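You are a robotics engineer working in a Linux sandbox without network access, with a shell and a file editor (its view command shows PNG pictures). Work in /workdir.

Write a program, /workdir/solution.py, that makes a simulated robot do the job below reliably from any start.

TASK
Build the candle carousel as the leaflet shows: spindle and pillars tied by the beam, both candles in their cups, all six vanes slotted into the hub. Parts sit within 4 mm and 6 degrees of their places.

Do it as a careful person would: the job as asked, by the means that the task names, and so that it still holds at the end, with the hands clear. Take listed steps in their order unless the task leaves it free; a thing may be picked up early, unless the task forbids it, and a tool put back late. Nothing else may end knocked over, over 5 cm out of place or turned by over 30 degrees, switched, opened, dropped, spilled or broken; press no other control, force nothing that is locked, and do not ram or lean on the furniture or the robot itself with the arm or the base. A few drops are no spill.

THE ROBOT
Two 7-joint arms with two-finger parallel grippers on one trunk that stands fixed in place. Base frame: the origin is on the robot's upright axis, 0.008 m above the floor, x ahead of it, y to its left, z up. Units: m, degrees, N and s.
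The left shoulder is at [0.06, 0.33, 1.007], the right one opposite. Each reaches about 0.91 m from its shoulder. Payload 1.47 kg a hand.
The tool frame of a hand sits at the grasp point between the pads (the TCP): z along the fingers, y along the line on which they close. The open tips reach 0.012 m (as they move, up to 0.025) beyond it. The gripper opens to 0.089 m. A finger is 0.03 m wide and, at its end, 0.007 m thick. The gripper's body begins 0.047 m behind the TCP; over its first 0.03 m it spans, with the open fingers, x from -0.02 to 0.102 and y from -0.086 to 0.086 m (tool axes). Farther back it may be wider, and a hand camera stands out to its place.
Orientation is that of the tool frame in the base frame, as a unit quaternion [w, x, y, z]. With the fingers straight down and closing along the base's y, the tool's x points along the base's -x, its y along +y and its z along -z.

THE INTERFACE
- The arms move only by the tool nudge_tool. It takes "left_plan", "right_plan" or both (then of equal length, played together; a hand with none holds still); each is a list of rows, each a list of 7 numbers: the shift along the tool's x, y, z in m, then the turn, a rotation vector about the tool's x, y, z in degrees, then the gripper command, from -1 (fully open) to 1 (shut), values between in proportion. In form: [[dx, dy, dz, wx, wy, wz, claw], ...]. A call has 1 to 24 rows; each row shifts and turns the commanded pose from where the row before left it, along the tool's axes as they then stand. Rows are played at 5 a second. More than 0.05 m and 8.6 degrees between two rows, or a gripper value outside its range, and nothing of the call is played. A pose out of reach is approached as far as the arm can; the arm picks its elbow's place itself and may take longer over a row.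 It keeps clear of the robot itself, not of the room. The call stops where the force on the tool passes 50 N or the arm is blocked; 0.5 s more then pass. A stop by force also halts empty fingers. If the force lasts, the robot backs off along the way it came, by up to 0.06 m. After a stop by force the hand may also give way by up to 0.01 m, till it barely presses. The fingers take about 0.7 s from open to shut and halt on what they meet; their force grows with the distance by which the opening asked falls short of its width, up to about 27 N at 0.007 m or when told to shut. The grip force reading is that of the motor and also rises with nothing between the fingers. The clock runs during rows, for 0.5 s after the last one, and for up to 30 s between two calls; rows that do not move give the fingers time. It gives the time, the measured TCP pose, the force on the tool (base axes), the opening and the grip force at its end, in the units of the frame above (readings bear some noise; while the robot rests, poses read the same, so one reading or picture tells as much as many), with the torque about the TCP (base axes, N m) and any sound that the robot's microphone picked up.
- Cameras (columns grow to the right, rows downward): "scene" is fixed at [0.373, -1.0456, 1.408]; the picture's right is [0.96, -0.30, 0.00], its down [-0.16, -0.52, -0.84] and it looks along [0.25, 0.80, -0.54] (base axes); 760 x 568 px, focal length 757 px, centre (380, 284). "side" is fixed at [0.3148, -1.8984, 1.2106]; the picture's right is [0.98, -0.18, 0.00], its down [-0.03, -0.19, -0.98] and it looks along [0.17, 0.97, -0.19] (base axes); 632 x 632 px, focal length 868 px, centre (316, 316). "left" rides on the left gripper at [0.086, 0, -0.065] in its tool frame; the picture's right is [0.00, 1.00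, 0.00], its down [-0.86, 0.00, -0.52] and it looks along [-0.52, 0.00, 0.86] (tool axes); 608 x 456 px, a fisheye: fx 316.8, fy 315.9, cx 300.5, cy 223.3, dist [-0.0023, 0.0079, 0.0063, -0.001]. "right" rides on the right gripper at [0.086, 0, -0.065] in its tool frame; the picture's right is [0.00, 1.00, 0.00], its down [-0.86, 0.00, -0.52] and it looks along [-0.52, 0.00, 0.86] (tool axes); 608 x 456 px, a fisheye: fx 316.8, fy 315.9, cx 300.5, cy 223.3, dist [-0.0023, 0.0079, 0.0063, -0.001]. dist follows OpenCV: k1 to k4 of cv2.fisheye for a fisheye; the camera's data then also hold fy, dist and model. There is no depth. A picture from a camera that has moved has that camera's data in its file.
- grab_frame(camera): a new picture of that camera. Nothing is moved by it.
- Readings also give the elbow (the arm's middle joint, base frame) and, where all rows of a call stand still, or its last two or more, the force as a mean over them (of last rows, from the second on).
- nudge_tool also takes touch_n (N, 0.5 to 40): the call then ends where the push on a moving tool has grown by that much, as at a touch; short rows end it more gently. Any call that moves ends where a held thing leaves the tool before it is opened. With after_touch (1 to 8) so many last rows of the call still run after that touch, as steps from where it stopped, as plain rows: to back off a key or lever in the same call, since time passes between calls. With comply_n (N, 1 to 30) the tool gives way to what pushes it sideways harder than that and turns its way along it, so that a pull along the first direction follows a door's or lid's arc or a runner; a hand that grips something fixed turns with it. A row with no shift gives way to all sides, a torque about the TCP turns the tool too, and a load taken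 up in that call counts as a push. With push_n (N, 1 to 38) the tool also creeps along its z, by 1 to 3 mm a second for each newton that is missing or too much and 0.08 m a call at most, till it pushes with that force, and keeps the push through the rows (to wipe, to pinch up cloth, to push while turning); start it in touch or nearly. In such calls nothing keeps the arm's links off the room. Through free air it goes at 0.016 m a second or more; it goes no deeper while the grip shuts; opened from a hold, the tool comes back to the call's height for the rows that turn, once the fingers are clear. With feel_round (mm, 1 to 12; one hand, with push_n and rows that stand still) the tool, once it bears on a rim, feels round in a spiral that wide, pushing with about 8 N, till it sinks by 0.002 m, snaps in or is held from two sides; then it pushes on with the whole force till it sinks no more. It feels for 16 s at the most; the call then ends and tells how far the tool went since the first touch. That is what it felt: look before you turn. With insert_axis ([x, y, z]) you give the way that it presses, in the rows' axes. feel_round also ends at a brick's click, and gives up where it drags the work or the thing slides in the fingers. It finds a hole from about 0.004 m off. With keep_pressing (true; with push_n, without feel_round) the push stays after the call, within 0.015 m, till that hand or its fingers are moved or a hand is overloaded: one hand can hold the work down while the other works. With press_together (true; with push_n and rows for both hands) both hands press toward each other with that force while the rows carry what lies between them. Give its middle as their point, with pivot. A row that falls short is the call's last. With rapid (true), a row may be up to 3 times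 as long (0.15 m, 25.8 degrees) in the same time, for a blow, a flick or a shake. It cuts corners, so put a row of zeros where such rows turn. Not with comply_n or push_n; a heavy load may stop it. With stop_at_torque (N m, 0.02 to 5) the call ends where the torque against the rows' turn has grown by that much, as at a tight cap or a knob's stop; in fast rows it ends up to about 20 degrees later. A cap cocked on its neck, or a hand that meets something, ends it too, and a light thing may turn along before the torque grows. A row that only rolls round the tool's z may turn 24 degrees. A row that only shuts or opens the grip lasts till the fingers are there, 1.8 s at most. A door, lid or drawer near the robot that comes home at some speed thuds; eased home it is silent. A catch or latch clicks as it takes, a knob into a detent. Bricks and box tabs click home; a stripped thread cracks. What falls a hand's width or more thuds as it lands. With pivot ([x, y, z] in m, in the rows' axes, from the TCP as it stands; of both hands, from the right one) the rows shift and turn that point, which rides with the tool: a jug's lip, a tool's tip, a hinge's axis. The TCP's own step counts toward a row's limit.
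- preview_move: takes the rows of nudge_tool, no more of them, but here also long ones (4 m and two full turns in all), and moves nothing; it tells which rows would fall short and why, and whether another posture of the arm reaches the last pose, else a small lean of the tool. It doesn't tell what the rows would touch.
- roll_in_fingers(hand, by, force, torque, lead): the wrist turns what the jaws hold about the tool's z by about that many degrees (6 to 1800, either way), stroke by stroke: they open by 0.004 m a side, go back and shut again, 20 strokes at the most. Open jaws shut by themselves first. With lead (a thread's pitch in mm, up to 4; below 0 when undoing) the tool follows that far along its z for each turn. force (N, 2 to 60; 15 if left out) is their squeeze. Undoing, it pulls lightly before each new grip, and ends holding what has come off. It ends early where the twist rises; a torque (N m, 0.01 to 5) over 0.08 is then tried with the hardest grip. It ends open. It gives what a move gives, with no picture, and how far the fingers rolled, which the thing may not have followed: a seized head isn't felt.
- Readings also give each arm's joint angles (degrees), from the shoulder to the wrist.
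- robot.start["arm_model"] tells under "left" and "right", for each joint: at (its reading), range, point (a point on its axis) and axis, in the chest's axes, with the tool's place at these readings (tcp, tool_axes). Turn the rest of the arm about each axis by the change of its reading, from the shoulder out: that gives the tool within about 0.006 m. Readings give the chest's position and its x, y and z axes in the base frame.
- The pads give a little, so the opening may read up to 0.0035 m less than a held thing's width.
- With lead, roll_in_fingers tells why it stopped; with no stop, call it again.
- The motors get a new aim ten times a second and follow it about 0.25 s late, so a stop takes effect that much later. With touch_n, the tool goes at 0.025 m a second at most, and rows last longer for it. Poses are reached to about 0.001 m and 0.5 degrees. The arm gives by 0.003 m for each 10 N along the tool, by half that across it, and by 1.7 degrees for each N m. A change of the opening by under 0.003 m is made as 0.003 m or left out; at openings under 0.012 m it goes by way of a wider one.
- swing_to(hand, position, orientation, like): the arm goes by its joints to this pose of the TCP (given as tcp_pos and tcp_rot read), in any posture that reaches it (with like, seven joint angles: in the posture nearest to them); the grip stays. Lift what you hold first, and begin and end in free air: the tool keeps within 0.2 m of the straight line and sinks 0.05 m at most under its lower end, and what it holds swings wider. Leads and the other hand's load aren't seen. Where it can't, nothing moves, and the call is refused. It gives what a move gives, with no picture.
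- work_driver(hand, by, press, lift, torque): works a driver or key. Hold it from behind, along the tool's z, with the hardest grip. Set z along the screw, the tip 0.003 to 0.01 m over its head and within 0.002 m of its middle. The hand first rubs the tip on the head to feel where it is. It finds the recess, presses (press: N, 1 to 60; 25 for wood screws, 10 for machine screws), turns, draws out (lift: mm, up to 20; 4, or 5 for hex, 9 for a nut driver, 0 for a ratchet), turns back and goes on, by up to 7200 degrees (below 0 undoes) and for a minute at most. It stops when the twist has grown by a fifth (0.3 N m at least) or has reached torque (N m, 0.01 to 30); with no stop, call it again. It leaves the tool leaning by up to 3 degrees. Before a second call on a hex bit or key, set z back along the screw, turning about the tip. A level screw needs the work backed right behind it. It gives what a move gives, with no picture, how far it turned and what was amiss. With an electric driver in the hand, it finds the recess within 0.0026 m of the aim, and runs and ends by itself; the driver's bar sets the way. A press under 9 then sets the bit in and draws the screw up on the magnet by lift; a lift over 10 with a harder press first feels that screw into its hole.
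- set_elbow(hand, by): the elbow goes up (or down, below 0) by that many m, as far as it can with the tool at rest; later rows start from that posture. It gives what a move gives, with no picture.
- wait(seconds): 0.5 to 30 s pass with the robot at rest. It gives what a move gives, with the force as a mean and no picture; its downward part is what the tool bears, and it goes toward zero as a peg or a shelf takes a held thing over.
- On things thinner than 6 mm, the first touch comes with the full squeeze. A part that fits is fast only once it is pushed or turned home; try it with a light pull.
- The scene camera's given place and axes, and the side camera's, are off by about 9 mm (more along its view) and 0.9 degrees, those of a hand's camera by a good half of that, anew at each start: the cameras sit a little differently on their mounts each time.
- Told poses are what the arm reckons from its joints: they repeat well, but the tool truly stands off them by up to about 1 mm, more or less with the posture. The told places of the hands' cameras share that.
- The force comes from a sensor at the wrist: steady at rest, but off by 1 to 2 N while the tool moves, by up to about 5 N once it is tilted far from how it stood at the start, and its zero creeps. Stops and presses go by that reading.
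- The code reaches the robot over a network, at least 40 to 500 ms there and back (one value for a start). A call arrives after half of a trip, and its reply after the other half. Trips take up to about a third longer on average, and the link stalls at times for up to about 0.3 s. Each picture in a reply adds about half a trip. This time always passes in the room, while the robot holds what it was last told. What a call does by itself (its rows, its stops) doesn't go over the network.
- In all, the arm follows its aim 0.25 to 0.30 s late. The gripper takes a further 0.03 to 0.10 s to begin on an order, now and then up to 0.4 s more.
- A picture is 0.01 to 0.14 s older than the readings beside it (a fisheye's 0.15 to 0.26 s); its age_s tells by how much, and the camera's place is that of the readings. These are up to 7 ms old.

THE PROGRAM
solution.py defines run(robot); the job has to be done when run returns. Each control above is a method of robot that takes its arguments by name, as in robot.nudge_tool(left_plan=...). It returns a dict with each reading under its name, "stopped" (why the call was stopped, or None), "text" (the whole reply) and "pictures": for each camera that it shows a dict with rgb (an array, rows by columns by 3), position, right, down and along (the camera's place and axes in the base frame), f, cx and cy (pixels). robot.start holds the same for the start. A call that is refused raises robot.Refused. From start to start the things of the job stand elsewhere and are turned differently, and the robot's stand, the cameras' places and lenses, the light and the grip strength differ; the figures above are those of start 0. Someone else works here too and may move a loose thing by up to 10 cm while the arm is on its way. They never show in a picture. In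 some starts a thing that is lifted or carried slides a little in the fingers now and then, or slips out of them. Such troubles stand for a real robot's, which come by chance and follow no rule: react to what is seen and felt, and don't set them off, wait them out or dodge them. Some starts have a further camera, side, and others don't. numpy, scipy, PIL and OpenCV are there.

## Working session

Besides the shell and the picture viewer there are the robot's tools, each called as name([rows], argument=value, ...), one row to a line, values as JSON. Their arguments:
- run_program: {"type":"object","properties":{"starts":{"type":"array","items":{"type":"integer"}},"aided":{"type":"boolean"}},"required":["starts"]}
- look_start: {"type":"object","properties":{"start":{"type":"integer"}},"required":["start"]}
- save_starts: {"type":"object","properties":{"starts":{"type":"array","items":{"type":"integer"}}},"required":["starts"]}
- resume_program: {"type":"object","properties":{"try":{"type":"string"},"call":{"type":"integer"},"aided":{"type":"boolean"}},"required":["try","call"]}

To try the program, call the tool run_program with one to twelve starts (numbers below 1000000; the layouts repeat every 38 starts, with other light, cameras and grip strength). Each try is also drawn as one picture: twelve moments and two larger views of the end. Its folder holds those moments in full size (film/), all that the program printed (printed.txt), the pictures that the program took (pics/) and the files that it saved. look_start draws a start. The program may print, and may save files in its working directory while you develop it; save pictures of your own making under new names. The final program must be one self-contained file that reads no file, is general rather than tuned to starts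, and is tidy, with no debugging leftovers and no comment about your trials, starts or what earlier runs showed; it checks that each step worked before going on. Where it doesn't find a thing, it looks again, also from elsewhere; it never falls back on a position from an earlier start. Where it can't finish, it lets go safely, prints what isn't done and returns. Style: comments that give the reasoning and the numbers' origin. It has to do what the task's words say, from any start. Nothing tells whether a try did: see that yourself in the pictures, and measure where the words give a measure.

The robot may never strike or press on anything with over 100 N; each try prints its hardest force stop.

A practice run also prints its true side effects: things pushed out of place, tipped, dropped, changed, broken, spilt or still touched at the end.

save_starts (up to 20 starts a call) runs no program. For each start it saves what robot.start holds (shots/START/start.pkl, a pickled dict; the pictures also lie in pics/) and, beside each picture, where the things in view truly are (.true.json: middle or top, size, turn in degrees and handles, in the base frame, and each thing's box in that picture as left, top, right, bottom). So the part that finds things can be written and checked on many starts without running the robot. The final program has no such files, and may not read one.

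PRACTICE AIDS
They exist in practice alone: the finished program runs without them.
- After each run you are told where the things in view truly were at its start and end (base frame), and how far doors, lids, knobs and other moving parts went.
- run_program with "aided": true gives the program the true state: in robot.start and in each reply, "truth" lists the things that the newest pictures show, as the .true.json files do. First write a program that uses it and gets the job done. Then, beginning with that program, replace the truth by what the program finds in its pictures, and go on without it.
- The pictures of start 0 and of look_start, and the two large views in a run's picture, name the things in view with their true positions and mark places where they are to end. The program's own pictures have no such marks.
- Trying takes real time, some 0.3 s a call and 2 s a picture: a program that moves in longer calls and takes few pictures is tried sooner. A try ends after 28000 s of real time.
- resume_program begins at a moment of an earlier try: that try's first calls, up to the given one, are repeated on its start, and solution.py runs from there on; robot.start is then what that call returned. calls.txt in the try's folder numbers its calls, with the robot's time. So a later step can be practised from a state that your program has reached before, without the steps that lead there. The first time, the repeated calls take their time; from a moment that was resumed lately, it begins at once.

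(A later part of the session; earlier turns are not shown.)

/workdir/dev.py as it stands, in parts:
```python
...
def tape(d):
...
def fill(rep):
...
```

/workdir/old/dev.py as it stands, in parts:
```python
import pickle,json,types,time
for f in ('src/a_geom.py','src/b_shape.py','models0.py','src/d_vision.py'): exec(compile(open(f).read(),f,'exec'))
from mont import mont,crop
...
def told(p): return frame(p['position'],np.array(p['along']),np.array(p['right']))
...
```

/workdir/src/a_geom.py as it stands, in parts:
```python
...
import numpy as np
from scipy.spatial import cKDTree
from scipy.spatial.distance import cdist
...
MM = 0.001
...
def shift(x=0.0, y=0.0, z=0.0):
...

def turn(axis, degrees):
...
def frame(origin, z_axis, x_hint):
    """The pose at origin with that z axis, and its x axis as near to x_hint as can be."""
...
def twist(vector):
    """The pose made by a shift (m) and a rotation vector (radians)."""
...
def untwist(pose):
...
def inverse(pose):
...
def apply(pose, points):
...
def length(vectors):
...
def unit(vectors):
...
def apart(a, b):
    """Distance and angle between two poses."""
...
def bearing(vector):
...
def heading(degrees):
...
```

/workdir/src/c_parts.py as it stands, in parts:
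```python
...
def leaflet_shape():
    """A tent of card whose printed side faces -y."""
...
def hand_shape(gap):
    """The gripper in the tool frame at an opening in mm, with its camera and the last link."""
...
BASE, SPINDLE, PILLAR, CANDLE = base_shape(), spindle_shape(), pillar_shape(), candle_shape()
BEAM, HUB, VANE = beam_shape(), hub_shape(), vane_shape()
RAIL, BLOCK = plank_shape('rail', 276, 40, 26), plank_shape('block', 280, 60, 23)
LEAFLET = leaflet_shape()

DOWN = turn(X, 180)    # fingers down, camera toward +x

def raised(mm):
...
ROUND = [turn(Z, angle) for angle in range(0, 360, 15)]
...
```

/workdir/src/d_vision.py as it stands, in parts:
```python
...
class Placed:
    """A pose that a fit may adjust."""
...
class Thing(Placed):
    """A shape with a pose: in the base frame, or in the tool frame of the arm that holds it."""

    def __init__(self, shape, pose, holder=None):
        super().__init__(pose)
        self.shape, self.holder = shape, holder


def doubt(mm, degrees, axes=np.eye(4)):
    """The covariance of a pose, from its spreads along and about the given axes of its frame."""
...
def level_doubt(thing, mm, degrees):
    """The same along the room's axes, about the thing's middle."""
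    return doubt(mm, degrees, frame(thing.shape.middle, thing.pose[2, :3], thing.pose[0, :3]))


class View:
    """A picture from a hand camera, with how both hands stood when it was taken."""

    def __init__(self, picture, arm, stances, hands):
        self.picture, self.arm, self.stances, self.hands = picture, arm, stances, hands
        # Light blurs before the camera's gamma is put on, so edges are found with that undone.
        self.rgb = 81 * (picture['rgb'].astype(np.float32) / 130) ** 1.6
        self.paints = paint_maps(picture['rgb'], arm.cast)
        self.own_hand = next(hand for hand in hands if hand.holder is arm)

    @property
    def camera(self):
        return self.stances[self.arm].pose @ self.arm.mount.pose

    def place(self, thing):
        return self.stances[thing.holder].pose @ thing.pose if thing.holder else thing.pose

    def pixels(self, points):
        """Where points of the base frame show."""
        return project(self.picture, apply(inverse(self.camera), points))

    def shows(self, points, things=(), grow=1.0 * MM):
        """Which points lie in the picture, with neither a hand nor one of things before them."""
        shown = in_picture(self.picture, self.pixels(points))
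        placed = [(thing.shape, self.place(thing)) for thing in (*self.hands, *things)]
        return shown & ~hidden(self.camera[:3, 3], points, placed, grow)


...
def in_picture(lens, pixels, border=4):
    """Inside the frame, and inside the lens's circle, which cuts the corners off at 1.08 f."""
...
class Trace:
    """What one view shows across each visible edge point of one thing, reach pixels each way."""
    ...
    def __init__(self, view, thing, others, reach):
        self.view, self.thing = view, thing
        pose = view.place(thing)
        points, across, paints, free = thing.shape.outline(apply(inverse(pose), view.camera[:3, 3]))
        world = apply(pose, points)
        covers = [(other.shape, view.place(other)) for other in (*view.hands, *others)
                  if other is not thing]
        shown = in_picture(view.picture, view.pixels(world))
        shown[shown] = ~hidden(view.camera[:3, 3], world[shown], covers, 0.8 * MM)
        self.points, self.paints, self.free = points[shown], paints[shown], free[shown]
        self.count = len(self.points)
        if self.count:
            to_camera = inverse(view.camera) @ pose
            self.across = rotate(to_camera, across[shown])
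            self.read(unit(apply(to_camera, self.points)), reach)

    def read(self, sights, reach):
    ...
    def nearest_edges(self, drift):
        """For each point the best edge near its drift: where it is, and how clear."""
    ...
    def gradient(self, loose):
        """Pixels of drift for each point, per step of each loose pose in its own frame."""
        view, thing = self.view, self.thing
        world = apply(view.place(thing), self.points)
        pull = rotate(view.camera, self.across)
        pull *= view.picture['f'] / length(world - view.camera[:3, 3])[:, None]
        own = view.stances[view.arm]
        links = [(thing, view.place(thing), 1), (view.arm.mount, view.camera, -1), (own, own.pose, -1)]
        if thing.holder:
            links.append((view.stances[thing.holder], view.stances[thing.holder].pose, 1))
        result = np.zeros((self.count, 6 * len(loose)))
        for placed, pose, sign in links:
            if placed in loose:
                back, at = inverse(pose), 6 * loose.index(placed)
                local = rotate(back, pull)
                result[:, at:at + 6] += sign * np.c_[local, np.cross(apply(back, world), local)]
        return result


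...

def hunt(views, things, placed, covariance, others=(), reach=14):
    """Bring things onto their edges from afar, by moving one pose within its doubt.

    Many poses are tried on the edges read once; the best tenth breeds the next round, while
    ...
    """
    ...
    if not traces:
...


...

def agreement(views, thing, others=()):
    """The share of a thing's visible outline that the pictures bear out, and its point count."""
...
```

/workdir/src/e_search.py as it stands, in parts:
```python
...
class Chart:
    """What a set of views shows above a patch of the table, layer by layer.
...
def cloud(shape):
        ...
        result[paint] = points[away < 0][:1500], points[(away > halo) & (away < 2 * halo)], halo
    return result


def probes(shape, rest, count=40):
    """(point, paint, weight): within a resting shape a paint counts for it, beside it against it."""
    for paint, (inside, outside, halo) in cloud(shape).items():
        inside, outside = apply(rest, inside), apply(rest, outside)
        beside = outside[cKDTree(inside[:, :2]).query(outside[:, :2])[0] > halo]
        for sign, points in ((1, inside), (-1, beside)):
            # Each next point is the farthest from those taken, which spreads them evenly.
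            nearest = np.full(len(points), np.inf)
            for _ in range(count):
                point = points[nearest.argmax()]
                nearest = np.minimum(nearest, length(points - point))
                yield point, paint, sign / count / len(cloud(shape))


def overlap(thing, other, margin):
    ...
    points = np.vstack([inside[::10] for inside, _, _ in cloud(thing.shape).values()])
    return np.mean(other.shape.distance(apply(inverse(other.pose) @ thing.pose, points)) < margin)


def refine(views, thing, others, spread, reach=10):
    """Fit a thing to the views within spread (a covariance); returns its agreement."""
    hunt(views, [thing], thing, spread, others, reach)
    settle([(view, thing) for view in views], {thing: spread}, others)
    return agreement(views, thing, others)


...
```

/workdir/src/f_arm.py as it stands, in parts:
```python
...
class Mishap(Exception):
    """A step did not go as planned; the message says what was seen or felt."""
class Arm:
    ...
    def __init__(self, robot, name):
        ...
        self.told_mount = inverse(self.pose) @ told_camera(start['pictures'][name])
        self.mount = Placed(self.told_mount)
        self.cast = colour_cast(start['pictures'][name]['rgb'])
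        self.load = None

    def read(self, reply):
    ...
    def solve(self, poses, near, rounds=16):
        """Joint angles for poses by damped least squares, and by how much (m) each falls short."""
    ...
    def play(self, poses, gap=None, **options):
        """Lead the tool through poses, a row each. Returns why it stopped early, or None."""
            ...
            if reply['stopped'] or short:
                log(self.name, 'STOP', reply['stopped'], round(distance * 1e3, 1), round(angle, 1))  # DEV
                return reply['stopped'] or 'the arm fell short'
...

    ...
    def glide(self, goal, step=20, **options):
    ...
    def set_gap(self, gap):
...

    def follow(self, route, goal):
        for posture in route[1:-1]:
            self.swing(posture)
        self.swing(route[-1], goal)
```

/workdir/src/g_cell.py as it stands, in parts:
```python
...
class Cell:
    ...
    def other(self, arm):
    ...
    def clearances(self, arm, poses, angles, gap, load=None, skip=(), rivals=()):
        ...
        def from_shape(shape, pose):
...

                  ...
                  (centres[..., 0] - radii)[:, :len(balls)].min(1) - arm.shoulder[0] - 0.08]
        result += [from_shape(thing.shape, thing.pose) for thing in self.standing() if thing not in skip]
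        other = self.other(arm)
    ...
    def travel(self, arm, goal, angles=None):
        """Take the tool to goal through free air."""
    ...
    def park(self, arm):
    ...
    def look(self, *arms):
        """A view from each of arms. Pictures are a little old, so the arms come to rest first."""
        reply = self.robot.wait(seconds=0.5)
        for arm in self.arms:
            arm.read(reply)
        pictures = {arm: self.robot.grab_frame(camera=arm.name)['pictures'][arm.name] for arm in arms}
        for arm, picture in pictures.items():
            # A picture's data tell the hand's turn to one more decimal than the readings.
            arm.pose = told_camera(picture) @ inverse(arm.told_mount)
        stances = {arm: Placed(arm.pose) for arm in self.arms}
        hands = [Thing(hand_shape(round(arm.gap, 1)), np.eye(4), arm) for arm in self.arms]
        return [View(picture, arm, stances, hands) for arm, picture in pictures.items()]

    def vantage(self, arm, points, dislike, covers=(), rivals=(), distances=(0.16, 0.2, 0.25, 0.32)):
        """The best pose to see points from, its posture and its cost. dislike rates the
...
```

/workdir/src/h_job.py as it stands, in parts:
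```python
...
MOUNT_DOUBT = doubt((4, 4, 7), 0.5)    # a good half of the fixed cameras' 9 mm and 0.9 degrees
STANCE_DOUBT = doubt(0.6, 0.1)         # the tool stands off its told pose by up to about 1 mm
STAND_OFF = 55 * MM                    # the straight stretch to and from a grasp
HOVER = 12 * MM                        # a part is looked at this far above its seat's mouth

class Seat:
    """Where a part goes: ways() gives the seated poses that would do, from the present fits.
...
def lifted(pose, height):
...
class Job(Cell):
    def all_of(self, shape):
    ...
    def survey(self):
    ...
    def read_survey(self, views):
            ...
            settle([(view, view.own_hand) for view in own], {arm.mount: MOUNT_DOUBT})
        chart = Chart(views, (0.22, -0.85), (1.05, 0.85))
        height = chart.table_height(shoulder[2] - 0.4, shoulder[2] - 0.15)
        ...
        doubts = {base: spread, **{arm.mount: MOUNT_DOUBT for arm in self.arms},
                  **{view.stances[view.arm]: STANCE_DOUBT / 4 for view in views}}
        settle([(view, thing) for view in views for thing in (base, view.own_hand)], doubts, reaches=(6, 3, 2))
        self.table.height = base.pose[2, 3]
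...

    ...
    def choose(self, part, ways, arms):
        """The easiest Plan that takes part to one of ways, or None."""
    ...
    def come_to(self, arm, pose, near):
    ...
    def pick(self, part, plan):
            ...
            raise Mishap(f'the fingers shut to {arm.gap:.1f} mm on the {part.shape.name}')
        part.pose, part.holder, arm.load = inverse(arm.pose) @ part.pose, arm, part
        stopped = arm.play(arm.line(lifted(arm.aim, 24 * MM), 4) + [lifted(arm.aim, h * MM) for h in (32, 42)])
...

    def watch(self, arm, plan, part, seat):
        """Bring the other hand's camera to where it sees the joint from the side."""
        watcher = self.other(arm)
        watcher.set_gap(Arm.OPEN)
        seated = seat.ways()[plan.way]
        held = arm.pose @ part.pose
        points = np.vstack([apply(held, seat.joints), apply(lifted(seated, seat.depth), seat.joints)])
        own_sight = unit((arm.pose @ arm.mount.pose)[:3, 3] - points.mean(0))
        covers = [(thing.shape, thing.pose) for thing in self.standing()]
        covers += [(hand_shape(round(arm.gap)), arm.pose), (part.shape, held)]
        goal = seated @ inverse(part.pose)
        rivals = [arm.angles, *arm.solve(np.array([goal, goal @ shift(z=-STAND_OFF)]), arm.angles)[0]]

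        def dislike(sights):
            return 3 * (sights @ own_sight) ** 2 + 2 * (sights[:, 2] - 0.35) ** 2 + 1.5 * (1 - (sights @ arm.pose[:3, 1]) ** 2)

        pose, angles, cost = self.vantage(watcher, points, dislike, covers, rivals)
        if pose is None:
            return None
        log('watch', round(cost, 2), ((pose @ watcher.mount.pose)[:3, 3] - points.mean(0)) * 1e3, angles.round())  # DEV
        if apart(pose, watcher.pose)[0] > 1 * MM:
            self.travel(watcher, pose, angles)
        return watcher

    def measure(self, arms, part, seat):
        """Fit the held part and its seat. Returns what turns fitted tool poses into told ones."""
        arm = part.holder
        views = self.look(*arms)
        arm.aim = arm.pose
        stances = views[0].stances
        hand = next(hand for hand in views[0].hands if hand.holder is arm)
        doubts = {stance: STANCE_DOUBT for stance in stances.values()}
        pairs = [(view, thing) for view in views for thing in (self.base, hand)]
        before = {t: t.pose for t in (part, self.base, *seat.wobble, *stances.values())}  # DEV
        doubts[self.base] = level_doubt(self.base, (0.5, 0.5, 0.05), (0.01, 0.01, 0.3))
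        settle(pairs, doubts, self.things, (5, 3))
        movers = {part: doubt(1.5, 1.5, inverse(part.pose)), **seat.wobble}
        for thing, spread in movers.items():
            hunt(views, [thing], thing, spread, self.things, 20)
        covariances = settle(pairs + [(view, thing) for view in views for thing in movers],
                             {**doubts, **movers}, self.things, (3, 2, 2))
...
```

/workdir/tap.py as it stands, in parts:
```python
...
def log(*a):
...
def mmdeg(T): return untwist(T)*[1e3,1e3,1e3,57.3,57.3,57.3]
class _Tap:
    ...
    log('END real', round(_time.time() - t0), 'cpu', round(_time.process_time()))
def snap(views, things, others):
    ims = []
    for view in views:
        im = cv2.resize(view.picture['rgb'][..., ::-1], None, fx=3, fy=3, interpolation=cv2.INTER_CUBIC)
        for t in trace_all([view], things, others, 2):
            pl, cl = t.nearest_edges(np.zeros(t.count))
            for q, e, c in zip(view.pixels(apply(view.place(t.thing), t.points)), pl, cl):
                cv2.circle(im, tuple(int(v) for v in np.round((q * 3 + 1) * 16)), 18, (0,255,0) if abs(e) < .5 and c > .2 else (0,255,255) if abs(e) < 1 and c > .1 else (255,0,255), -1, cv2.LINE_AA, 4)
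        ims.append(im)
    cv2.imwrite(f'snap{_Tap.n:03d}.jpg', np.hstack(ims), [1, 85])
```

```bash
cd /workdir && python - <<'E'
p='src/d_vision.py'; s=open(p).read()
s=s.replace('''    """A picture from a hand camera, with how both hands stood when it was taken."""

    def __init__(self, picture, arm, stances, hands):
        self.picture, self.arm, self.stances, self.hands = picture, arm, stances, hands
''','''    """A picture from a hand camera, with how both hands stood when it was taken."""

    def __init__(self, picture, arm, arms):
        self.picture, self.arm = picture, arm
        self.told = {each: each.pose for each in arms}
        self.errors = {each: each.error for each in arms}
        self.hands = [Thing(hand_shape(round(each.gap, 1)), np.eye(4), each) for each in arms]
''')
s=s.replace('''        self.own_hand = next(hand for hand in hands if hand.holder is arm)

    @property
    def camera(self):
        return self.stances[self.arm].pose @ self.arm.mount.pose

    def place(self, thing):
        return self.stances[thing.holder].pose @ thing.pose if thing.holder else thing.pose
''','''
    def hand(self, arm):
        return next(hand for hand in self.hands if hand.holder is arm)

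    def tool(self, arm):
        return self.told[arm] @ self.errors[arm].pose

    @property
    def camera(self):
        return self.tool(self.arm) @ self.arm.mount.pose

    def place(self, thing):
        return self.tool(thing.holder) @ thing.pose if thing.holder else thing.place
''')
s=s.replace('''    """A shape with a pose: in the base frame, or in the tool frame of the arm that holds it."""

    def __init__(self, shape, pose, holder=None):
        super().__init__(pose)
        self.shape, self.holder = shape, holder
''','''    """A shape with a pose: in the tool frame of the arm that holds it, in the frame of the
    part that bears it, or else in the base frame."""

    def __init__(self, shape, pose, holder=None, bearer=None):
        super().__init__(pose)
        self.shape, self.holder, self.bearer = shape, holder, bearer

    @property
    def place(self):
        """Its pose in the base frame."""
        if self.holder:
            return self.holder.pose @ self.pose
        return self.bearer.place @ self.pose if self.bearer else self.pose

    def chain(self):
        return [self] + (self.bearer.chain() if self.bearer else [])
''')
s=s.replace("frame(thing.shape.middle, thing.pose[2, :3], thing.pose[0, :3]))","frame(thing.shape.middle, thing.place[2, :3], thing.place[0, :3]))")
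s=s.replace('''        shown = in_picture(view.picture, view.pixels(world))
        shown[shown]''','''        # Very near the lens, the shape's own small errors would count for many pixels.
        shown = in_picture(view.picture, view.pixels(world)) & (length(world - view.camera[:3, 3]) > 55 * MM)
        shown[shown]''')
s=s.replace('''                  if other is not thing]
''','''                  if other is not thing and (other.shape.name, other.holder) != ('hand', thing.holder if thing.shape.name == 'hand' else 0)]
''')
s=s.replace('''            self.read(unit(apply(to_camera, self.points)), reach)
''','''            sights = apply(to_camera, self.points)
            # An edge is good to 0.4 pixels, and the shapes are good to 0.2 mm.
            self.noise = np.hypot(0.4, 0.2 * MM * view.picture['f'] / length(sights))
            self.read(unit(sights), reach)
''')
s=s.replace('''        own = view.stances[view.arm]
        links = [(thing, view.place(thing), 1), (view.arm.mount, view.camera, -1), (own, own.pose, -1)]
        if thing.holder:
            links.append((view.stances[thing.holder], view.stances[thing.holder].pose, 1))
''','''        links = [(view.arm.mount, view.camera, -1), (view.errors[view.arm], view.tool(view.arm), -1)]
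        links += [(link, view.place(link), 1) for link in thing.chain()]
        if thing.holder:
            links.append((view.errors[thing.holder], view.tool(thing.holder), 1))
''')
a=s.index("def hunt("); b=s.index("def agreement(")
s=s[:a]+'''class Fit:
    """Moves the poses in doubts, each within its covariance of where it is now, till things lie
    on their edges in the views. others are the things that may stand in the way."""

    def __init__(self, views, doubts, others=()):
        self.views, self.others, self.loose = views, others, list(doubts)
        self.priors = {placed: placed.pose for placed in doubts}
        self.doubts = {placed: covariance.copy() for placed, covariance in doubts.items()}
        for placed, covariance in self.doubts.items():
            if isinstance(placed, Thing) and placed.shape in RODS:
                covariance[5], covariance[:, 5], covariance[5, 5] = 0, 0, 1e-10

    def hunt(self, placed, things, reach, views=None):
        """Bring things onto their edges from up to reach pixels away, by moving one pose.

        Many poses are tried on the edges read once; the best of them breed the next round,
        while the edges are blurred less and less.
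        """
        traces = trace_all(views or self.views, things, self.others, reach)
        if not traces:
            return
        gradient = np.vstack([trace.gradient([placed]) for trace in traces]).astype(np.float32)
        strength = np.vstack([trace.strength for trace in traces]).astype(np.float32)
        strength = np.pad(strength - strength.mean(1, keepdims=True), ((0, 0), (1, 1)))
        starts = np.arange(len(strength)) * strength.shape[1]
        root = np.linalg.cholesky(self.doubts[placed])
        now = np.linalg.solve(root, untwist(inverse(self.priors[placed]) @ placed.pose))
        random = np.random.default_rng(0)
        tried = now + random.normal(size=(2000, 6)) * np.linspace(0, 1.5, 2000)[:, None] ** 0.5
        for blur in np.geomspace(reach / 6, 0.5, 6):
            blurred = cv2.GaussianBlur(strength, (0, 1), blur / Trace.STEP).ravel()
            columns = ((tried - now) @ root.T).astype(np.float32) @ gradient.T / Trace.STEP
            columns = np.clip(columns + strength.shape[1] / 2, 0, strength.shape[1] - 1).astype(int)
            scores = blurred[starts + columns].mean(1) - 0.001 * (tried ** 2).sum(1)
            best = tried[np.argsort(-scores)[:40]]
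            scatter = 0.6 * np.linalg.cholesky(np.cov(best.T) + 1e-4 * np.eye(6))
            parents = best[(random.random(500) ** 2 * len(best)).astype(int)]
            tried = np.vstack([now, best, parents + random.normal(size=parents.shape) @ scatter.T])
        placed.pose = placed.pose @ twist(root @ (best[0] - now))

    def settle(self, things, reaches=(3, 2)):
        """Least squares on the nearest edges. Returns each pose's remaining doubt."""
        loose = self.loose
        normal = firmness = block_diag(*(np.linalg.inv(self.doubts[placed]) for placed in loose))
        for reach in reaches:
            traces = trace_all(self.views, things, self.others, reach)
            for tolerance in reach * np.array([1.0, 0.6, 0.4, 0.4]):
                normal = firmness.copy()
                push = -firmness @ np.concatenate([untwist(inverse(self.priors[placed]) @ placed.pose)
                                                   for placed in loose])
                for trace in traces:
                    terms = trace.equations(loose, tolerance)
                    normal += terms[:, :-1]
                    push += terms[:, -1]
                for placed, step in zip(loose, np.linalg.solve(normal, push).reshape(-1, 6)):
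                    placed.pose = placed.pose @ twist(step)
        covariance = np.linalg.inv(normal)
        return {placed: covariance[6 * i:6 * i + 6, 6 * i:6 * i + 6] for i, placed in enumerate(loose)}


'''+s[b:]
s=s.replace('''        return result


def trace_all(''','''        return result

    def equations(self, loose, tolerance):
        """This trace's share of the normal equations, with the right side as the last column."""
        drift = self.drift()
        places, clear = self.nearest_edges(drift)
        misses = (places - drift) / self.noise
        weights = (clear / 0.6) ** 2 / (1 + (misses / tolerance) ** 2 / 2) ** 2    # stray edges fade out
        # Light and shade swell, shrink or shift a whole outline a little; that tells nothing of its pose.
        common = np.c_[0.7 * self.free, 0.25 * self.across]
        rows = np.c_[common, self.gradient(loose) / self.noise[:, None], misses]
        terms = rows.T @ (rows * weights[:, None])
        return terms[4:-1, 4:] - terms[4:-1, :4] @ np.linalg.solve(terms[:4, :4] + np.eye(4), terms[:4, 4:])


def trace_all(''')
open(p,'w').write(s)

p='src/a_geom.py'; s=open(p).read()
s=s.replace("from scipy.spatial import cKD","from scipy.linalg import block_diag\nfrom scipy.spatial import cKD"); open(p,'w').write(s)
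p='src/c_parts.py'; s=open(p).read()
s=s.replace("LEAFLET = leaflet_shape()\n","LEAFLET = leaflet_shape()\nRODS = SPINDLE, PILLAR, CANDLE\n"); open(p,'w').write(s)
p='src/e_search.py'; s=open(p).read()
s=s.replace("""    hunt(views, [thing], thing, spread, others, reach)
    settle([(view, thing) for view in views], {thing: spread}, others)
""","""    fit = Fit(views, {thing: spread}, others)
    fit.hunt(thing, [thing], reach)
    fit.settle([thing])
""").replace("inverse(other.pose) @ thing.pose","inverse(other.place) @ thing.place"); open(p,'w').write(s)
p='src/f_arm.py'; s=open(p).read()
s=s.replace("        self.mount = Placed(self.told_mount)\n","        self.mount, self.error = Placed(self.told_mount), Placed(np.eye(4))\n")
s=s.replace("""    def follow(self, route, goal):
""","""    def follow(self, route, goal):
        self.error = Placed(np.eye(4))    # each posture has an error of its own
"""); open(p,'w').write(s)
p='src/g_cell.py'; s=open(p).read()
s=s.replace("""        stances = {arm: Placed(arm.pose) for arm in self.arms}
        hands = [Thing(hand_shape(round(arm.gap, 1)), np.eye(4), arm) for arm in self.arms]
        return [View(picture, arm, stances, hands) for""","""        return [View(picture, arm, self.arms) for""").replace("from_shape(thing.shape, thing.pose)","from_shape(thing.shape, thing.place)")
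open(p,'w').write(s)

p='src/h_job.py'; s=open(p).read()
s=s.replace("STANCE_DOUBT = doubt(0.6, 0.1) ","STANCE_DOUBT = doubt(0.7, 0.2) ")
a=s.index("        for arm in self.arms:\n            own = "); b=s.index("        chart = Chart(views, (0.22")
s=s[:a]+'''        for arm in self.arms:
            own = [view for view in views if view.arm is arm]
            for reach, share in ((45, 1.0), (15, 0.1)):
                Fit(own, {arm.mount: share * doubt((4, 4, 7), 0.05)}).hunt(arm.mount, [own[0].hand(arm)], reach)
            Fit(own, {arm.mount: MOUNT_DOUBT}).settle([own[0].hand(arm)])
'''+s[b:]
s=s.replace("view.stances[view.arm]: STANCE_DOUBT / 4","view.errors[view.arm]: STANCE_DOUBT / 9")
s=s.replace("settle([(view, thing) for view in views for thing in (base, view.own_hand)], doubts, reaches=(6, 3, 2))","Fit(views, doubts).settle([base, *views[0].hands], (6, 3, 2))")
s=s.replace("inverse(arm.pose) @ part.pose, arm, part","inverse(grasp.pose), arm, part")
a=s.index("    def watch(")
s=s[:a]+'''    def watch(self, arm, plan, part, seat):
        """Views of the joint: the holder's own, and two from the other hand, square to each other."""
        watcher = self.other(arm)
        watcher.set_gap(Arm.OPEN)
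        seated = seat.ways()[plan.way]
        points = np.vstack([apply(part.place, seat.joints), apply(seated @ shift(z=seat.depth), seat.joints)])
        covers = [(thing.shape, thing.place) for thing in self.things] + [(hand_shape(round(arm.gap)), arm.pose)]
        goal = seated @ inverse(part.pose)
        rivals = [arm.angles, *arm.solve(np.array([goal, goal @ shift(z=-STAND_OFF)]), arm.angles)[0]]
        views = []

        def dislike(sights):
            cost = 6 * (sights[:, 2] - 0.4) ** 2
            for view in views:
                cost += 6 * (unit(sights[:, :2]) @ unit((view.camera[:3, 3] - points.mean(0))[:2])) ** 4
            return cost

        for _ in range(2):
            pose, angles, cost = self.vantage(watcher, points, dislike, covers, rivals)
            if pose is None:
                break
            log('watch', round(cost, 2), ((pose @ watcher.mount.pose)[:3, 3] - points.mean(0)) * 1e3, angles.round())  # DEV
            if apart(pose, watcher.pose)[0] > 1 * MM:
                self.travel(watcher, pose, angles)
            views += self.look(watcher)
        return views + self.look(arm)

    def measure(self, views, movers):
        """Fit the carousel and the movers, a map from things to their doubts, to the views."""
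        built = [thing for thing in self.things if self.base in thing.chain() and thing not in movers]
        hands = [views[-1].hand(arm) for arm in self.arms if arm.load]
        errors = {view.errors[view.arm]: STANCE_DOUBT for view in views}
        fit = Fit(views, {**errors, **{thing: doubt(0.3, 0.1) for thing in built}, **movers}, self.things)
        steady = [thing for thing in built if not set(thing.chain()) & set(movers)]
        for view in views:
            fit.hunt(view.errors[view.arm], steady, 8, [view])
        fit.settle(steady + hands, (3,))
        for thing in movers:
            fit.hunt(thing, [each for each in self.things if thing in each.chain()], 24)
        covariances = fit.settle(built + hands + list(movers), (3, 2, 2))
        for t in movers:  # DEV
            log('  measured', t.shape.name, ['%.2f %d' % agreement([v], t, self.things) for v in views], mmdeg(inverse(fit.priors[t]) @ t.pose), np.sqrt(np.diag(covariances[t]))[:3] * 1e3)  # DEV
        log('  errors', *[mmdeg(e.pose).round(1) for e in errors])  # DEV
        snap(views, built + hands + list(movers), self.things)  # DEV

    def insert(self, arm, part, seated, seat):
        """Lower the part toward seated till it touches. Returns how far (m) short it ended."""
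        mouth, axis = seat.depth, seated[:3, 2]
        for offset in [0 * X] + [0.6 * MM * heading(angle) for angle in (0, 180, 90, 270)]:
            def station(height):
                tip = (arm.pose @ arm.error.pose @ part.pose - arm.pose)[:3, 3]
                return shift(*seated[:3, 3] + offset + height * axis - tip - arm.aim[:3, 3]) @ arm.aim
            arm.glide(station(mouth + 7 * MM), 5)
            heights = np.r_[mouth + 4 * MM, np.arange(mouth + 2 * MM, mouth - 2.1 * MM, -1 * MM),
                            np.linspace(mouth - 4 * MM, 2.5 * MM, int(mouth / (3.5 * MM))), np.arange(1.2, -5, -1.2) * MM]
            f0 = arm.force  # DEV
            arm.play([station(height) for height in heights], touch_n=seat.touch)
            left = (arm.pose - station(0))[:3, 3] @ axis
            log('peck', offset * 1e3, 'left', round(left * 1e3, 1), 'of', mouth * 1e3, (arm.pose - station(left))[:2, 3] * 1e3, arm.force - f0)  # DEV
            if left < mouth - 6 * MM:
                break
        return left

    def fit(self, part, seat, arms=None):
        plan = self.choose(part, seat.ways(), arms or self.arms)
        if plan is None:
            raise Mishap(f'no grasp for the {part.shape.name}')
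        arm = plan.arm
        log('PLAN', part.shape.name, arm.name, round(plan.cost, 2), plan.grasp.pitch, plan.pick_angles.round(), plan.way, plan.place_angles.round())  # DEV
        self.pick(part, plan)
        hover = seat.ways()[plan.way] @ shift(z=seat.depth + HOVER) @ inverse(part.pose)
        self.come_to(arm, lifted(hover, 25 * MM), plan.place_angles)
        arm.glide(hover, 5)
        self.enter(part, plan, seat)
        return plan

    def enter(self, part, plan, seat):
        arm = plan.arm
        for attempt in range(3):
            self.measure(self.watch(arm, plan, part, seat), {part: doubt((2, 0.3, 2), (0.4, 2, 0.4), inverse(part.pose)), **seat.wobble})
            seated = seat.ways()[plan.way]
            held = arm.pose @ arm.error.pose @ part.pose
            hover = seated @ shift(z=seat.depth + 7 * MM)
            distance, angle = apart(hover, held)
            log('correction', mmdeg(inverse(held) @ hover))  # DEV
            if angle > 0.8:
                arm.glide(hover @ inverse(arm.error.pose @ part.pose), 3)
            if distance < 12 * MM and angle < 5 and self.insert(arm, part, seated, seat) < seat.depth - 6 * MM:
                return
            arm.glide(hover @ inverse(arm.error.pose @ part.pose), 3)
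        raise Mishap(f'the {part.shape.name} did not go in')

    def finish(self, part, plan, spread, bearer=None, more={}):
        arm = plan.arm
        arm.set_gap(plan.grasp.width + 8)
        part.bearer = bearer or self.base
        part.pose, part.holder, arm.load = inverse(part.bearer.place) @ arm.pose @ arm.error.pose @ part.pose, None, None
        arm.play([arm.aim @ shift(z=-back * MM) for back in (3, 7, 13, 22, 36, 55)])
        self.measure(self.look(*self.arms), {**more, part: spread})
        log('PLACED', part.shape.name, part.pose[:3, 3] * 1e3, np.degrees(part.pose[:2, 2]), round(bearing(part.pose[:, 0]), 1))  # DEV
        self.park(self.other(arm))
'''
s=s.replace("HOVER = 12 * MM ","HOVER = 10 * MM ")
open(p,'w').write(s)
p='tap.py'; s=open(p).read()
a=s.index("def snap(")
s=s[:a]+'''def snap(views, things, others):
    ims = []
    for view in views:
        im = cv2.resize(view.picture['rgb'][..., ::-1], None, fx=3, fy=3, interpolation=cv2.INTER_CUBIC)
        for t in trace_all([view], things, others, 2):
            pl, cl = t.nearest_edges(np.zeros(t.count))
            for q, e, c in zip(view.pixels(apply(view.place(t.thing), t.points)), pl, cl):
                cv2.circle(im, tuple(int(v) for v in np.round((q * 3 + 1) * 16)), 22, (0,255,0) if abs(e) < .5 and c > .2 else (0,255,255) if abs(e) < 1 and c > .1 else (255,0,255), -1, cv2.LINE_AA, 4)
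        ims.append(im)
    cv2.imwrite(f'snap{_Tap.n:03d}.jpg', np.hstack(ims), [1, 85])
    cs = [np.clip(v.pixels(v.place(things[-1])[:3, 3]) * 3, 320, [1824 - 320, 1368 - 320]).astype(int) for v in views]
    cv2.imwrite(f'zoom{_Tap.n:03d}.jpg', np.hstack([im[y-300:y+300, x-300:x+300] for im, (x, y) in zip(ims, cs)]), [1, 92])
'''
open(p,'w').write(s)
E
cat > ex7.py <<'E'

def ring(r,z,x=0): return [(x+r*np.cos(a),r*np.sin(a),z) for a in np.arange(4)*np.pi/2]
def run(robot):
    J=Job(robot); J.survey(); B=J.base
    sp,=J.all_of(SPINDLE)
    def on_base(x,y,z): return lambda:[B.pose@shift(x*MM,y*MM,z*MM)@s for s in ROUND]
    J.finish(sp,J.fit(sp,Seat(on_base(0,0,20.2),18,ring(7,4))),doubt((.5,.5,2),(2,2,.01)))
    for p,k in zip(J.all_of(PILLAR),(-1,1)):
        J.finish(p,J.fit(p,Seat(on_base(68*k,0,21),13,ring(9,4))),doubt(.5,(1,1,.01)))
    for p,k in zip(J.all_of(CANDLE),(-1,1)):
        J.finish(p,J.fit(p,Seat(on_base(0,71*k,20.3),13.5,ring(11,4))),doubt((.5,.5,2),(1,1,.01)))
    beam,=J.all_of(BEAM); P=J.all_of(PILLAR)
    wob={P[0]:doubt(.3,(.3,.3,.01)),P[1]:doubt(.3,(.3,.3,.01)),sp:doubt(.3,(1,1,.01))}
    def on_needle(): return [frame(apply(sp.place,.2*Z)-.012*Z,Z,k*B.pose[:3,0]) for k in (1,-1)]
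    plan=J.fit(beam,Seat(on_needle,12,ring(8,-5)+ring(10,-25,68)[:1]+ring(10,-25,-68)[:1],wob))
    def on_pegs():
        a,b=[apply(p.place,.166*Z) for p in P]
        return [frame((a+b)/2-.0123*Z,Z,k*(b-a)) for k in (1,-1)]
    plan.arm.glide(lifted(plan.arm.aim,.004),2)
    J.enter(beam,plan,Seat(on_pegs,12,ring(14,-3,68)+ring(14,-3,-68),wob))
    J.finish(beam,plan,doubt(.7,.5),None,wob)
    hub,=J.all_of(HUB)
    seat=Seat(lambda:[shift(*apply(sp.place,.2*Z)-.012*Z)@s for s in ROUND],12,ring(8,-6))
    J.finish(hub,J.fit(hub,seat),doubt(1,(2,2,4)))
    ways=lambda:[hub.place@turn(Z,60*k)@shift(.02585,0,.0161) for k in free]
    free=list(range(6)); H={hub:doubt(.7,(2.5,2.5,4),raised(12))}
    for v in [v for v in J.all_of(VANE) if v.pose[2,2]>.95][:3]:
        plan=J.fit(v,Seat(ways,11.8,[(4,10,0),(4,-10,0),(-6,0,10)],H,1.5))
        J.finish(v,plan,doubt(1,3),hub,H); free.pop(plan.way); log('HUB',mmdeg(hub.pose))
        for k in range(2):
            robot.wait(seconds=2); J.measure(J.look(plan.arm),H)
E
sed -i "s/log(self.name, 'STOP', reply\['stopped'\],/'as much as' in str(reply['stopped']) or log(self.name, 'STOP', reply['stopped'],/" src/f_arm.py
./build.sh ex7.py tap.py
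cat > t13.py <<'E'
import dev
from dev import *
dev.log=lambda *a:print(*a) if a[0] in('base',) else None
for d in sys.argv[1:]:
    st,calls=tape(d); R=types.SimpleNamespace(start=st); J=Job(R); V=[]
    for n,k,rep in calls[:24]:
        if n=='wait': R.wait=lambda seconds,rep=rep:rep
        if n=='grab_frame': R.grab_frame=lambda camera:fill(rep); V+=J.look(*[a for a in J.arms if a.name==k['camera']])
    t0=time.time(); J.read_survey(V); print(len(J.things),time.time()-t0)
E
python t13.py runs/012_start0 runs/012_start8; grep -h '\] base' runs/012_start{0,8}/log.txt
```

```text
base [ 583.52 -127.68  732.01] (np.float64(0.8667941363926067), np.int64(1566)) [array([ 1.08,  4.22,  6.23,  0.24,  0.14, -0.49]), array([ 4.3 , -4.55, -4.14, -0.29,  0.09, -0.07])]
17 16.987867832183838
base [552.05  48.67 739.5 ] (np.float64(0.8414634146341463), np.int64(1555)) [array([ 1.85,  5.4 , -1.33,  0.34, -0.4 , -0.01]), array([ 5.54,  2.36, 11.01, -0.14,  0.54, -0.19])]
17 16.510761976242065
[24 39s] base [ 583.03 -127.71  732.28] (np.float64(0.8674314850223072), np.int64(1566)) [array([ 1.1 ,  4.13,  6.13,  0.18,  0.14, -0.49]), array([ 4.23, -4.62, -4.35, -0.34,  0.12, -0.08])]
[24 38s] base [551.67  48.71 739.59] (np.float64(0.8439306358381503), np.int64(1554)) [array([ 1.95,  5.37, -1.48,  0.31, -0.44,  0.01]), array([ 5.56,  2.31, 10.89, -0.17,  0.53, -0.19])]
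```

run_program(starts=[0,3,11,8], aided=true)

```text
start 0: the program ran to its end; ended at 107 s after 50 calls; force stops 0; side effects: none; picture: runs/013_start0/film.png
truly, at the start (base frame, m): carousel base middle [0.583, -0.128, 0.751], turned 5.0 degrees; carousel spindle middle [0.857, 0.291, 0.832], turned 112.0 degrees; carousel pillar middle [0.688, 0.247, 0.825], turned -2.0 degrees; carousel candle middle [0.685, 0.157, 0.773], turned -2.0 degrees; carousel pillar middle [0.686, 0.202, 0.825], turned -2.0 degrees; carousel candle middle [0.684, 0.112, 0.773], turned -2.0 degrees; carousel beam middle [0.551, 0.228, 0.738], turned 13.0 degrees; carousel hub middle [0.487, -0.302, 0.743], turned 137.0 degrees; carousel vane middle [0.653, -0.303, 0.75], turned 175.0 degrees; carousel vane middle [0.649, -0.349, 0.75], turned 175.0 degrees; carousel vane middle [0.645, -0.395, 0.75], turned 175.0 degrees; carousel vane middle [0.641, -0.441, 0.75], turned 175.0 degrees; carousel vane middle [0.637, -0.486, 0.75], turned 175.0 degrees; carousel vane middle [0.548, -0.473, 0.738], turned 98.0 degrees; carousel parts block middle [0.687, 0.232, 0.743], turned -92.0 degrees
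truly, at the end (base frame, m): carousel base middle [0.583, -0.128, 0.751], turned 5.0 degrees; carousel spindle middle [0.583, -0.127, 0.852], turned 69.0 degrees; carousel pillar middle [0.688, 0.247, 0.825], turned -2.0 degrees; carousel candle middle [0.685, 0.157, 0.773], turned -2.0 degrees; carousel pillar middle [0.686, 0.202, 0.825], turned -2.0 degrees; carousel candle middle [0.684, 0.112, 0.773], turned -2.0 degrees; carousel beam middle [0.551, 0.228, 0.738], turned 13.0 degrees; carousel hub middle [0.487, -0.302, 0.743], turned 137.0 degrees; carousel vane middle [0.653, -0.303, 0.75], turned 175.0 degrees; carousel vane middle [0.649, -0.349, 0.75], turned 175.0 degrees; carousel vane middle [0.645, -0.395, 0.75], turned 175.0 degrees; carousel vane middle [0.641, -0.441, 0.75], turned 175.0 degrees; carousel vane middle [0.637, -0.486, 0.75], turned 175.0 degrees; carousel vane middle [0.548, -0.473, 0.738], turned 98.0 degrees; vane rail middle [0.7, -0.423, 0.745], turned 175.0 degrees; carousel parts block middle [0.687, 0.232, 0.743], turned -92.0 degrees
^^^^^^^^^^^^^^^^^^^^^
  File "solution.py", line 1603, in finish
    self.park(self.other(arm))
    ~~~~~~~~~^^^^^^^^^^^^^^^^^
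  File "solution.py", line 1297, in park
    self.travel(arm, *self.perch(arm))
    ~~~~~~~~~~~^^^^^^^^^^^^^^^^^^^^^^^
  File "solution.py", line 1292, in travel
    raise Mishap(f'the {arm.name} hand found no free way')
<run_path>.Mishap: the right hand found no free way

start 3: the program ran to its end; ended at 185 s after 98 calls; force stops 0; side effects: none; picture: runs/013_start3/film.png
truly, at the start (base frame, m): carousel base middle [0.565, 0.042, 0.751], turned -83.0 degrees; carousel spindle middle [0.704, 0.468, 0.832], turned 15.0 degrees; carousel pillar middle [0.555, 0.336, 0.825], turned -5.0 degrees; carousel candle middle [0.546, 0.246, 0.773], turned -5.0 degrees; carousel pillar middle [0.55, 0.291, 0.825], turned -5.0 degrees; carousel candle middle [0.542, 0.201, 0.773], turned -5.0 degrees; carousel beam middle [0.41, 0.287, 0.739], turned 77.0 degrees; carousel hub middle [0.409, -0.138, 0.743], turned 57.0 degrees; carousel vane middle [0.526, -0.16, 0.75], turned 168.0 degrees; carousel vane middle [0.65, -0.234, 0.739], turned -101.0 degrees; carousel vane middle [0.507, -0.25, 0.75], turned 168.0 degrees; carousel vane middle [0.498, -0.295, 0.75], turned 168.0 degrees; carousel vane middle [0.489, -0.34, 0.75], turned 168.0 degrees; carousel vane middle [0.479, -0.385, 0.75], turned 168.0 degrees; vane rail middle [0.558, -0.284, 0.745], turned 168.0 degrees; carousel parts block middle [0.553, 0.321, 0.744], turned -95.0 degrees
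truly, at the end (base frame, m): carousel base middle [0.565, 0.042, 0.751], turned -83.0 degrees; carousel spindle middle [0.565, 0.042, 0.852], turned -23.0 degrees; carousel pillar middle [0.535, 0.37, 0.825], turned -3.0 degrees; carousel candle middle [0.534, 0.279, 0.773], turned -6.0 degrees; carousel pillar middle [0.574, -0.025, 0.836], turned -29.0 degrees; carousel candle middle [0.534, 0.234, 0.773], turned -14.0 degrees; carousel beam middle [0.41, 0.287, 0.739], turned 77.0 degrees; carousel hub middle [0.409, -0.138, 0.743], turned 57.0 degrees; carousel vane middle [0.526, -0.16, 0.75], turned 168.0 degrees; carousel vane middle [0.65, -0.234, 0.739], turned -101.0 degrees; carousel vane middle [0.507, -0.25, 0.75], turned 168.0 degrees; carousel vane middle [0.498, -0.295, 0.75], turned 168.0 degrees; carousel vane middle [0.489, -0.34, 0.75], turned 168.0 degrees; carousel vane middle [0.479, -0.385, 0.75], turned 168.0 degrees; carousel parts block middle [0.534, 0.354, 0.744], turned -90.0 degrees; christmas card middle [0.939, 0.446, 0.8], turned -82.0 degrees
, in run
    J.finish(p,J.fit(p,Seat(on_base(68*k,0,21),13,ring(9,4))),doubt(.5,(1,1,.01)))
               ~~~~~^^^^^^^^^^^^^^^^^^^^^^^^^^^^^^^^^^^^^^^^^
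  File "solution.py", line 1572, in fit
    self.pick(part, plan)
    ~~~~~~~~~^^^^^^^^^^^^
  File "solution.py", line 1489, in pick
    raise Mishap(f'the {part.shape.name} is not where it was')
<run_path>.Mishap: the pillar is not where it was

start 11: the program ran to its end; ended at 118 s after 54 calls; force stops 0; side effects: none; picture: runs/013_start11/film.png
truly, at the start (base frame, m): carousel base middle [0.581, -0.04, 0.759], turned -81.0 degrees; carousel spindle middle [0.42, 0.43, 0.84], turned 5.0 degrees; carousel pillar middle [0.656, 0.249, 0.833], turned -8.0 degrees; carousel candle middle [0.643, 0.16, 0.781], turned -8.0 degrees; carousel pillar middle [0.65, 0.205, 0.833], turned -8.0 degrees; carousel candle middle [0.637, 0.116, 0.781], turned -8.0 degrees; carousel beam middle [0.412, 0.192, 0.747], turned 178.0 degrees; carousel hub middle [0.472, -0.228, 0.751], turned -84.0 degrees; carousel vane middle [0.603, -0.221, 0.758], turned 169.0 degrees; carousel vane middle [0.594, -0.266, 0.758], turned 169.0 degrees; carousel vane middle [0.586, -0.312, 0.758], turned 169.0 degrees; carousel vane middle [0.577, -0.357, 0.758], turned 169.0 degrees; carousel vane middle [0.568, -0.402, 0.758], turned 169.0 degrees; carousel vane middle [0.375, -0.47, 0.747], turned 147.0 degrees; vane rail middle [0.637, -0.345, 0.753], turned 169.0 degrees; candle carousel leaflet middle [0.864, -0.238, 0.873], turned -85.0 degrees
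truly, at the end (base frame, m): carousel base middle [0.581, -0.04, 0.759], turned -81.0 degrees; carousel spindle middle [0.581, -0.039, 0.86], turned -137.0 degrees; carousel pillar middle [0.656, 0.249, 0.833], turned -8.0 degrees; carousel candle middle [0.643, 0.16, 0.781], turned -8.0 degrees; carousel pillar middle [0.65, 0.205, 0.833], turned -8.0 degrees; carousel candle middle [0.637, 0.116, 0.781], turned -8.0 degrees; carousel beam middle [0.412, 0.192, 0.747], turned 178.0 degrees; carousel hub middle [0.472, -0.228, 0.751], turned -84.0 degrees; carousel vane middle [0.603, -0.221, 0.758], turned 169.0 degrees; carousel vane middle [0.594, -0.266, 0.758], turned 169.0 degrees; carousel vane middle [0.586, -0.312, 0.758], turned 169.0 degrees; carousel vane middle [0.577, -0.357, 0.758], turned 169.0 degrees; carousel vane middle [0.568, -0.402, 0.758], turned 169.0 degrees; carousel vane middle [0.375, -0.47, 0.747], turned 147.0 degrees; carousel parts block middle [0.654, 0.235, 0.752], turned -98.0 degrees; vane rail middle [0.637, -0.345, 0.753], turned 169.0 degrees
^^^^^^^^^^^^^^^^^^^^^
  File "solution.py", line 1603, in finish
    self.park(self.other(arm))
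    ~~~~~~~~~^^^^^^^^^^^^^^^^^
  File "solution.py", line 1297, in park
    self.travel(arm, *self.perch(arm))
    ~~~~~~~~~~~^^^^^^^^^^^^^^^^^^^^^^^
  File "solution.py", line 1292, in travel
    raise Mishap(f'the {arm.name} hand found no free way')
<run_path>.Mishap: the right hand found no free way

start 8: the program ran to its end; ended at 315 s after 159 calls; force stops 0; side effects: none; picture: runs/013_start8/film.png
truly, at the start (base frame, m): carousel base middle [0.552, 0.049, 0.758], turned -160.0 degrees; carousel spindle middle [0.723, 0.435, 0.827], turned -34.0 degrees; carousel pillar middle [0.629, 0.363, 0.832], turned -7.0 degrees; carousel candle middle [0.618, 0.274, 0.78], turned -7.0 degrees; carousel pillar middle [0.624, 0.319, 0.832], turned -7.0 degrees; carousel candle middle [0.613, 0.229, 0.78], turned -7.0 degrees; carousel beam middle [0.398, 0.307, 0.746], turned -86.0 degrees; carousel hub middle [0.487, -0.225, 0.75], turned -167.0 degrees; carousel vane middle [0.576, -0.121, 0.758], turned -173.0 degrees; carousel vane middle [0.582, -0.167, 0.758], turned -173.0 degrees; carousel vane middle [0.587, -0.213, 0.758], turned -173.0 degrees; carousel vane middle [0.593, -0.258, 0.758], turned -173.0 degrees; carousel vane middle [0.479, -0.321, 0.746], turned -31.0 degrees; carousel vane middle [0.506, -0.456, 0.746], turned -154.0 degrees; carousel parts block middle [0.627, 0.348, 0.751], turned -97.0 degrees; vane rail middle [0.647, -0.229, 0.752], turned -173.0 degrees
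truly, at the end (base frame, m): carousel base middle [0.552, 0.049, 0.758], turned -160.0 degrees; carousel spindle middle [0.552, 0.049, 0.859], turned -46.0 degrees; carousel pillar middle [0.616, 0.072, 0.843], turned -124.0 degrees; carousel candle middle [0.618, 0.274, 0.78], turned -7.0 degrees; carousel pillar middle [0.488, 0.026, 0.843], turned -16.0 degrees; carousel candle middle [0.576, -0.018, 0.795], turned 147.0 degrees; carousel beam middle [0.398, 0.307, 0.746], turned -86.0 degrees; carousel hub middle [0.487, -0.225, 0.75], turned -167.0 degrees; carousel vane middle [0.576, -0.121, 0.758], turned -173.0 degrees; carousel vane middle [0.582, -0.167, 0.758], turned -173.0 degrees; carousel vane middle [0.587, -0.213, 0.758], turned -173.0 degrees; carousel vane middle [0.593, -0.258, 0.758], turned -173.0 degrees; carousel vane middle [0.479, -0.321, 0.746], turned -31.0 degrees; carousel vane middle [0.506, -0.456, 0.746], turned -154.0 degrees; vane rail middle [0.647, -0.229, 0.752], turned -173.0 degrees; candle carousel leaflet middle [0.848, -0.155, 0.872], turned -78.0 degrees
^^^^^^^^^^^^^^^^^^^^^
  File "solution.py", line 1603, in finish
    self.park(self.other(arm))
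    ~~~~~~~~~^^^^^^^^^^^^^^^^^
  File "solution.py", line 1297, in park
    self.travel(arm, *self.perch(arm))
    ~~~~~~~~~~~^^^^^^^^^^^^^^^^^^^^^^^
  File "solution.py", line 1292, in travel
    raise Mishap(f'the {arm.name} hand found no free way')
<run_path>.Mishap: the right hand found no free way
```

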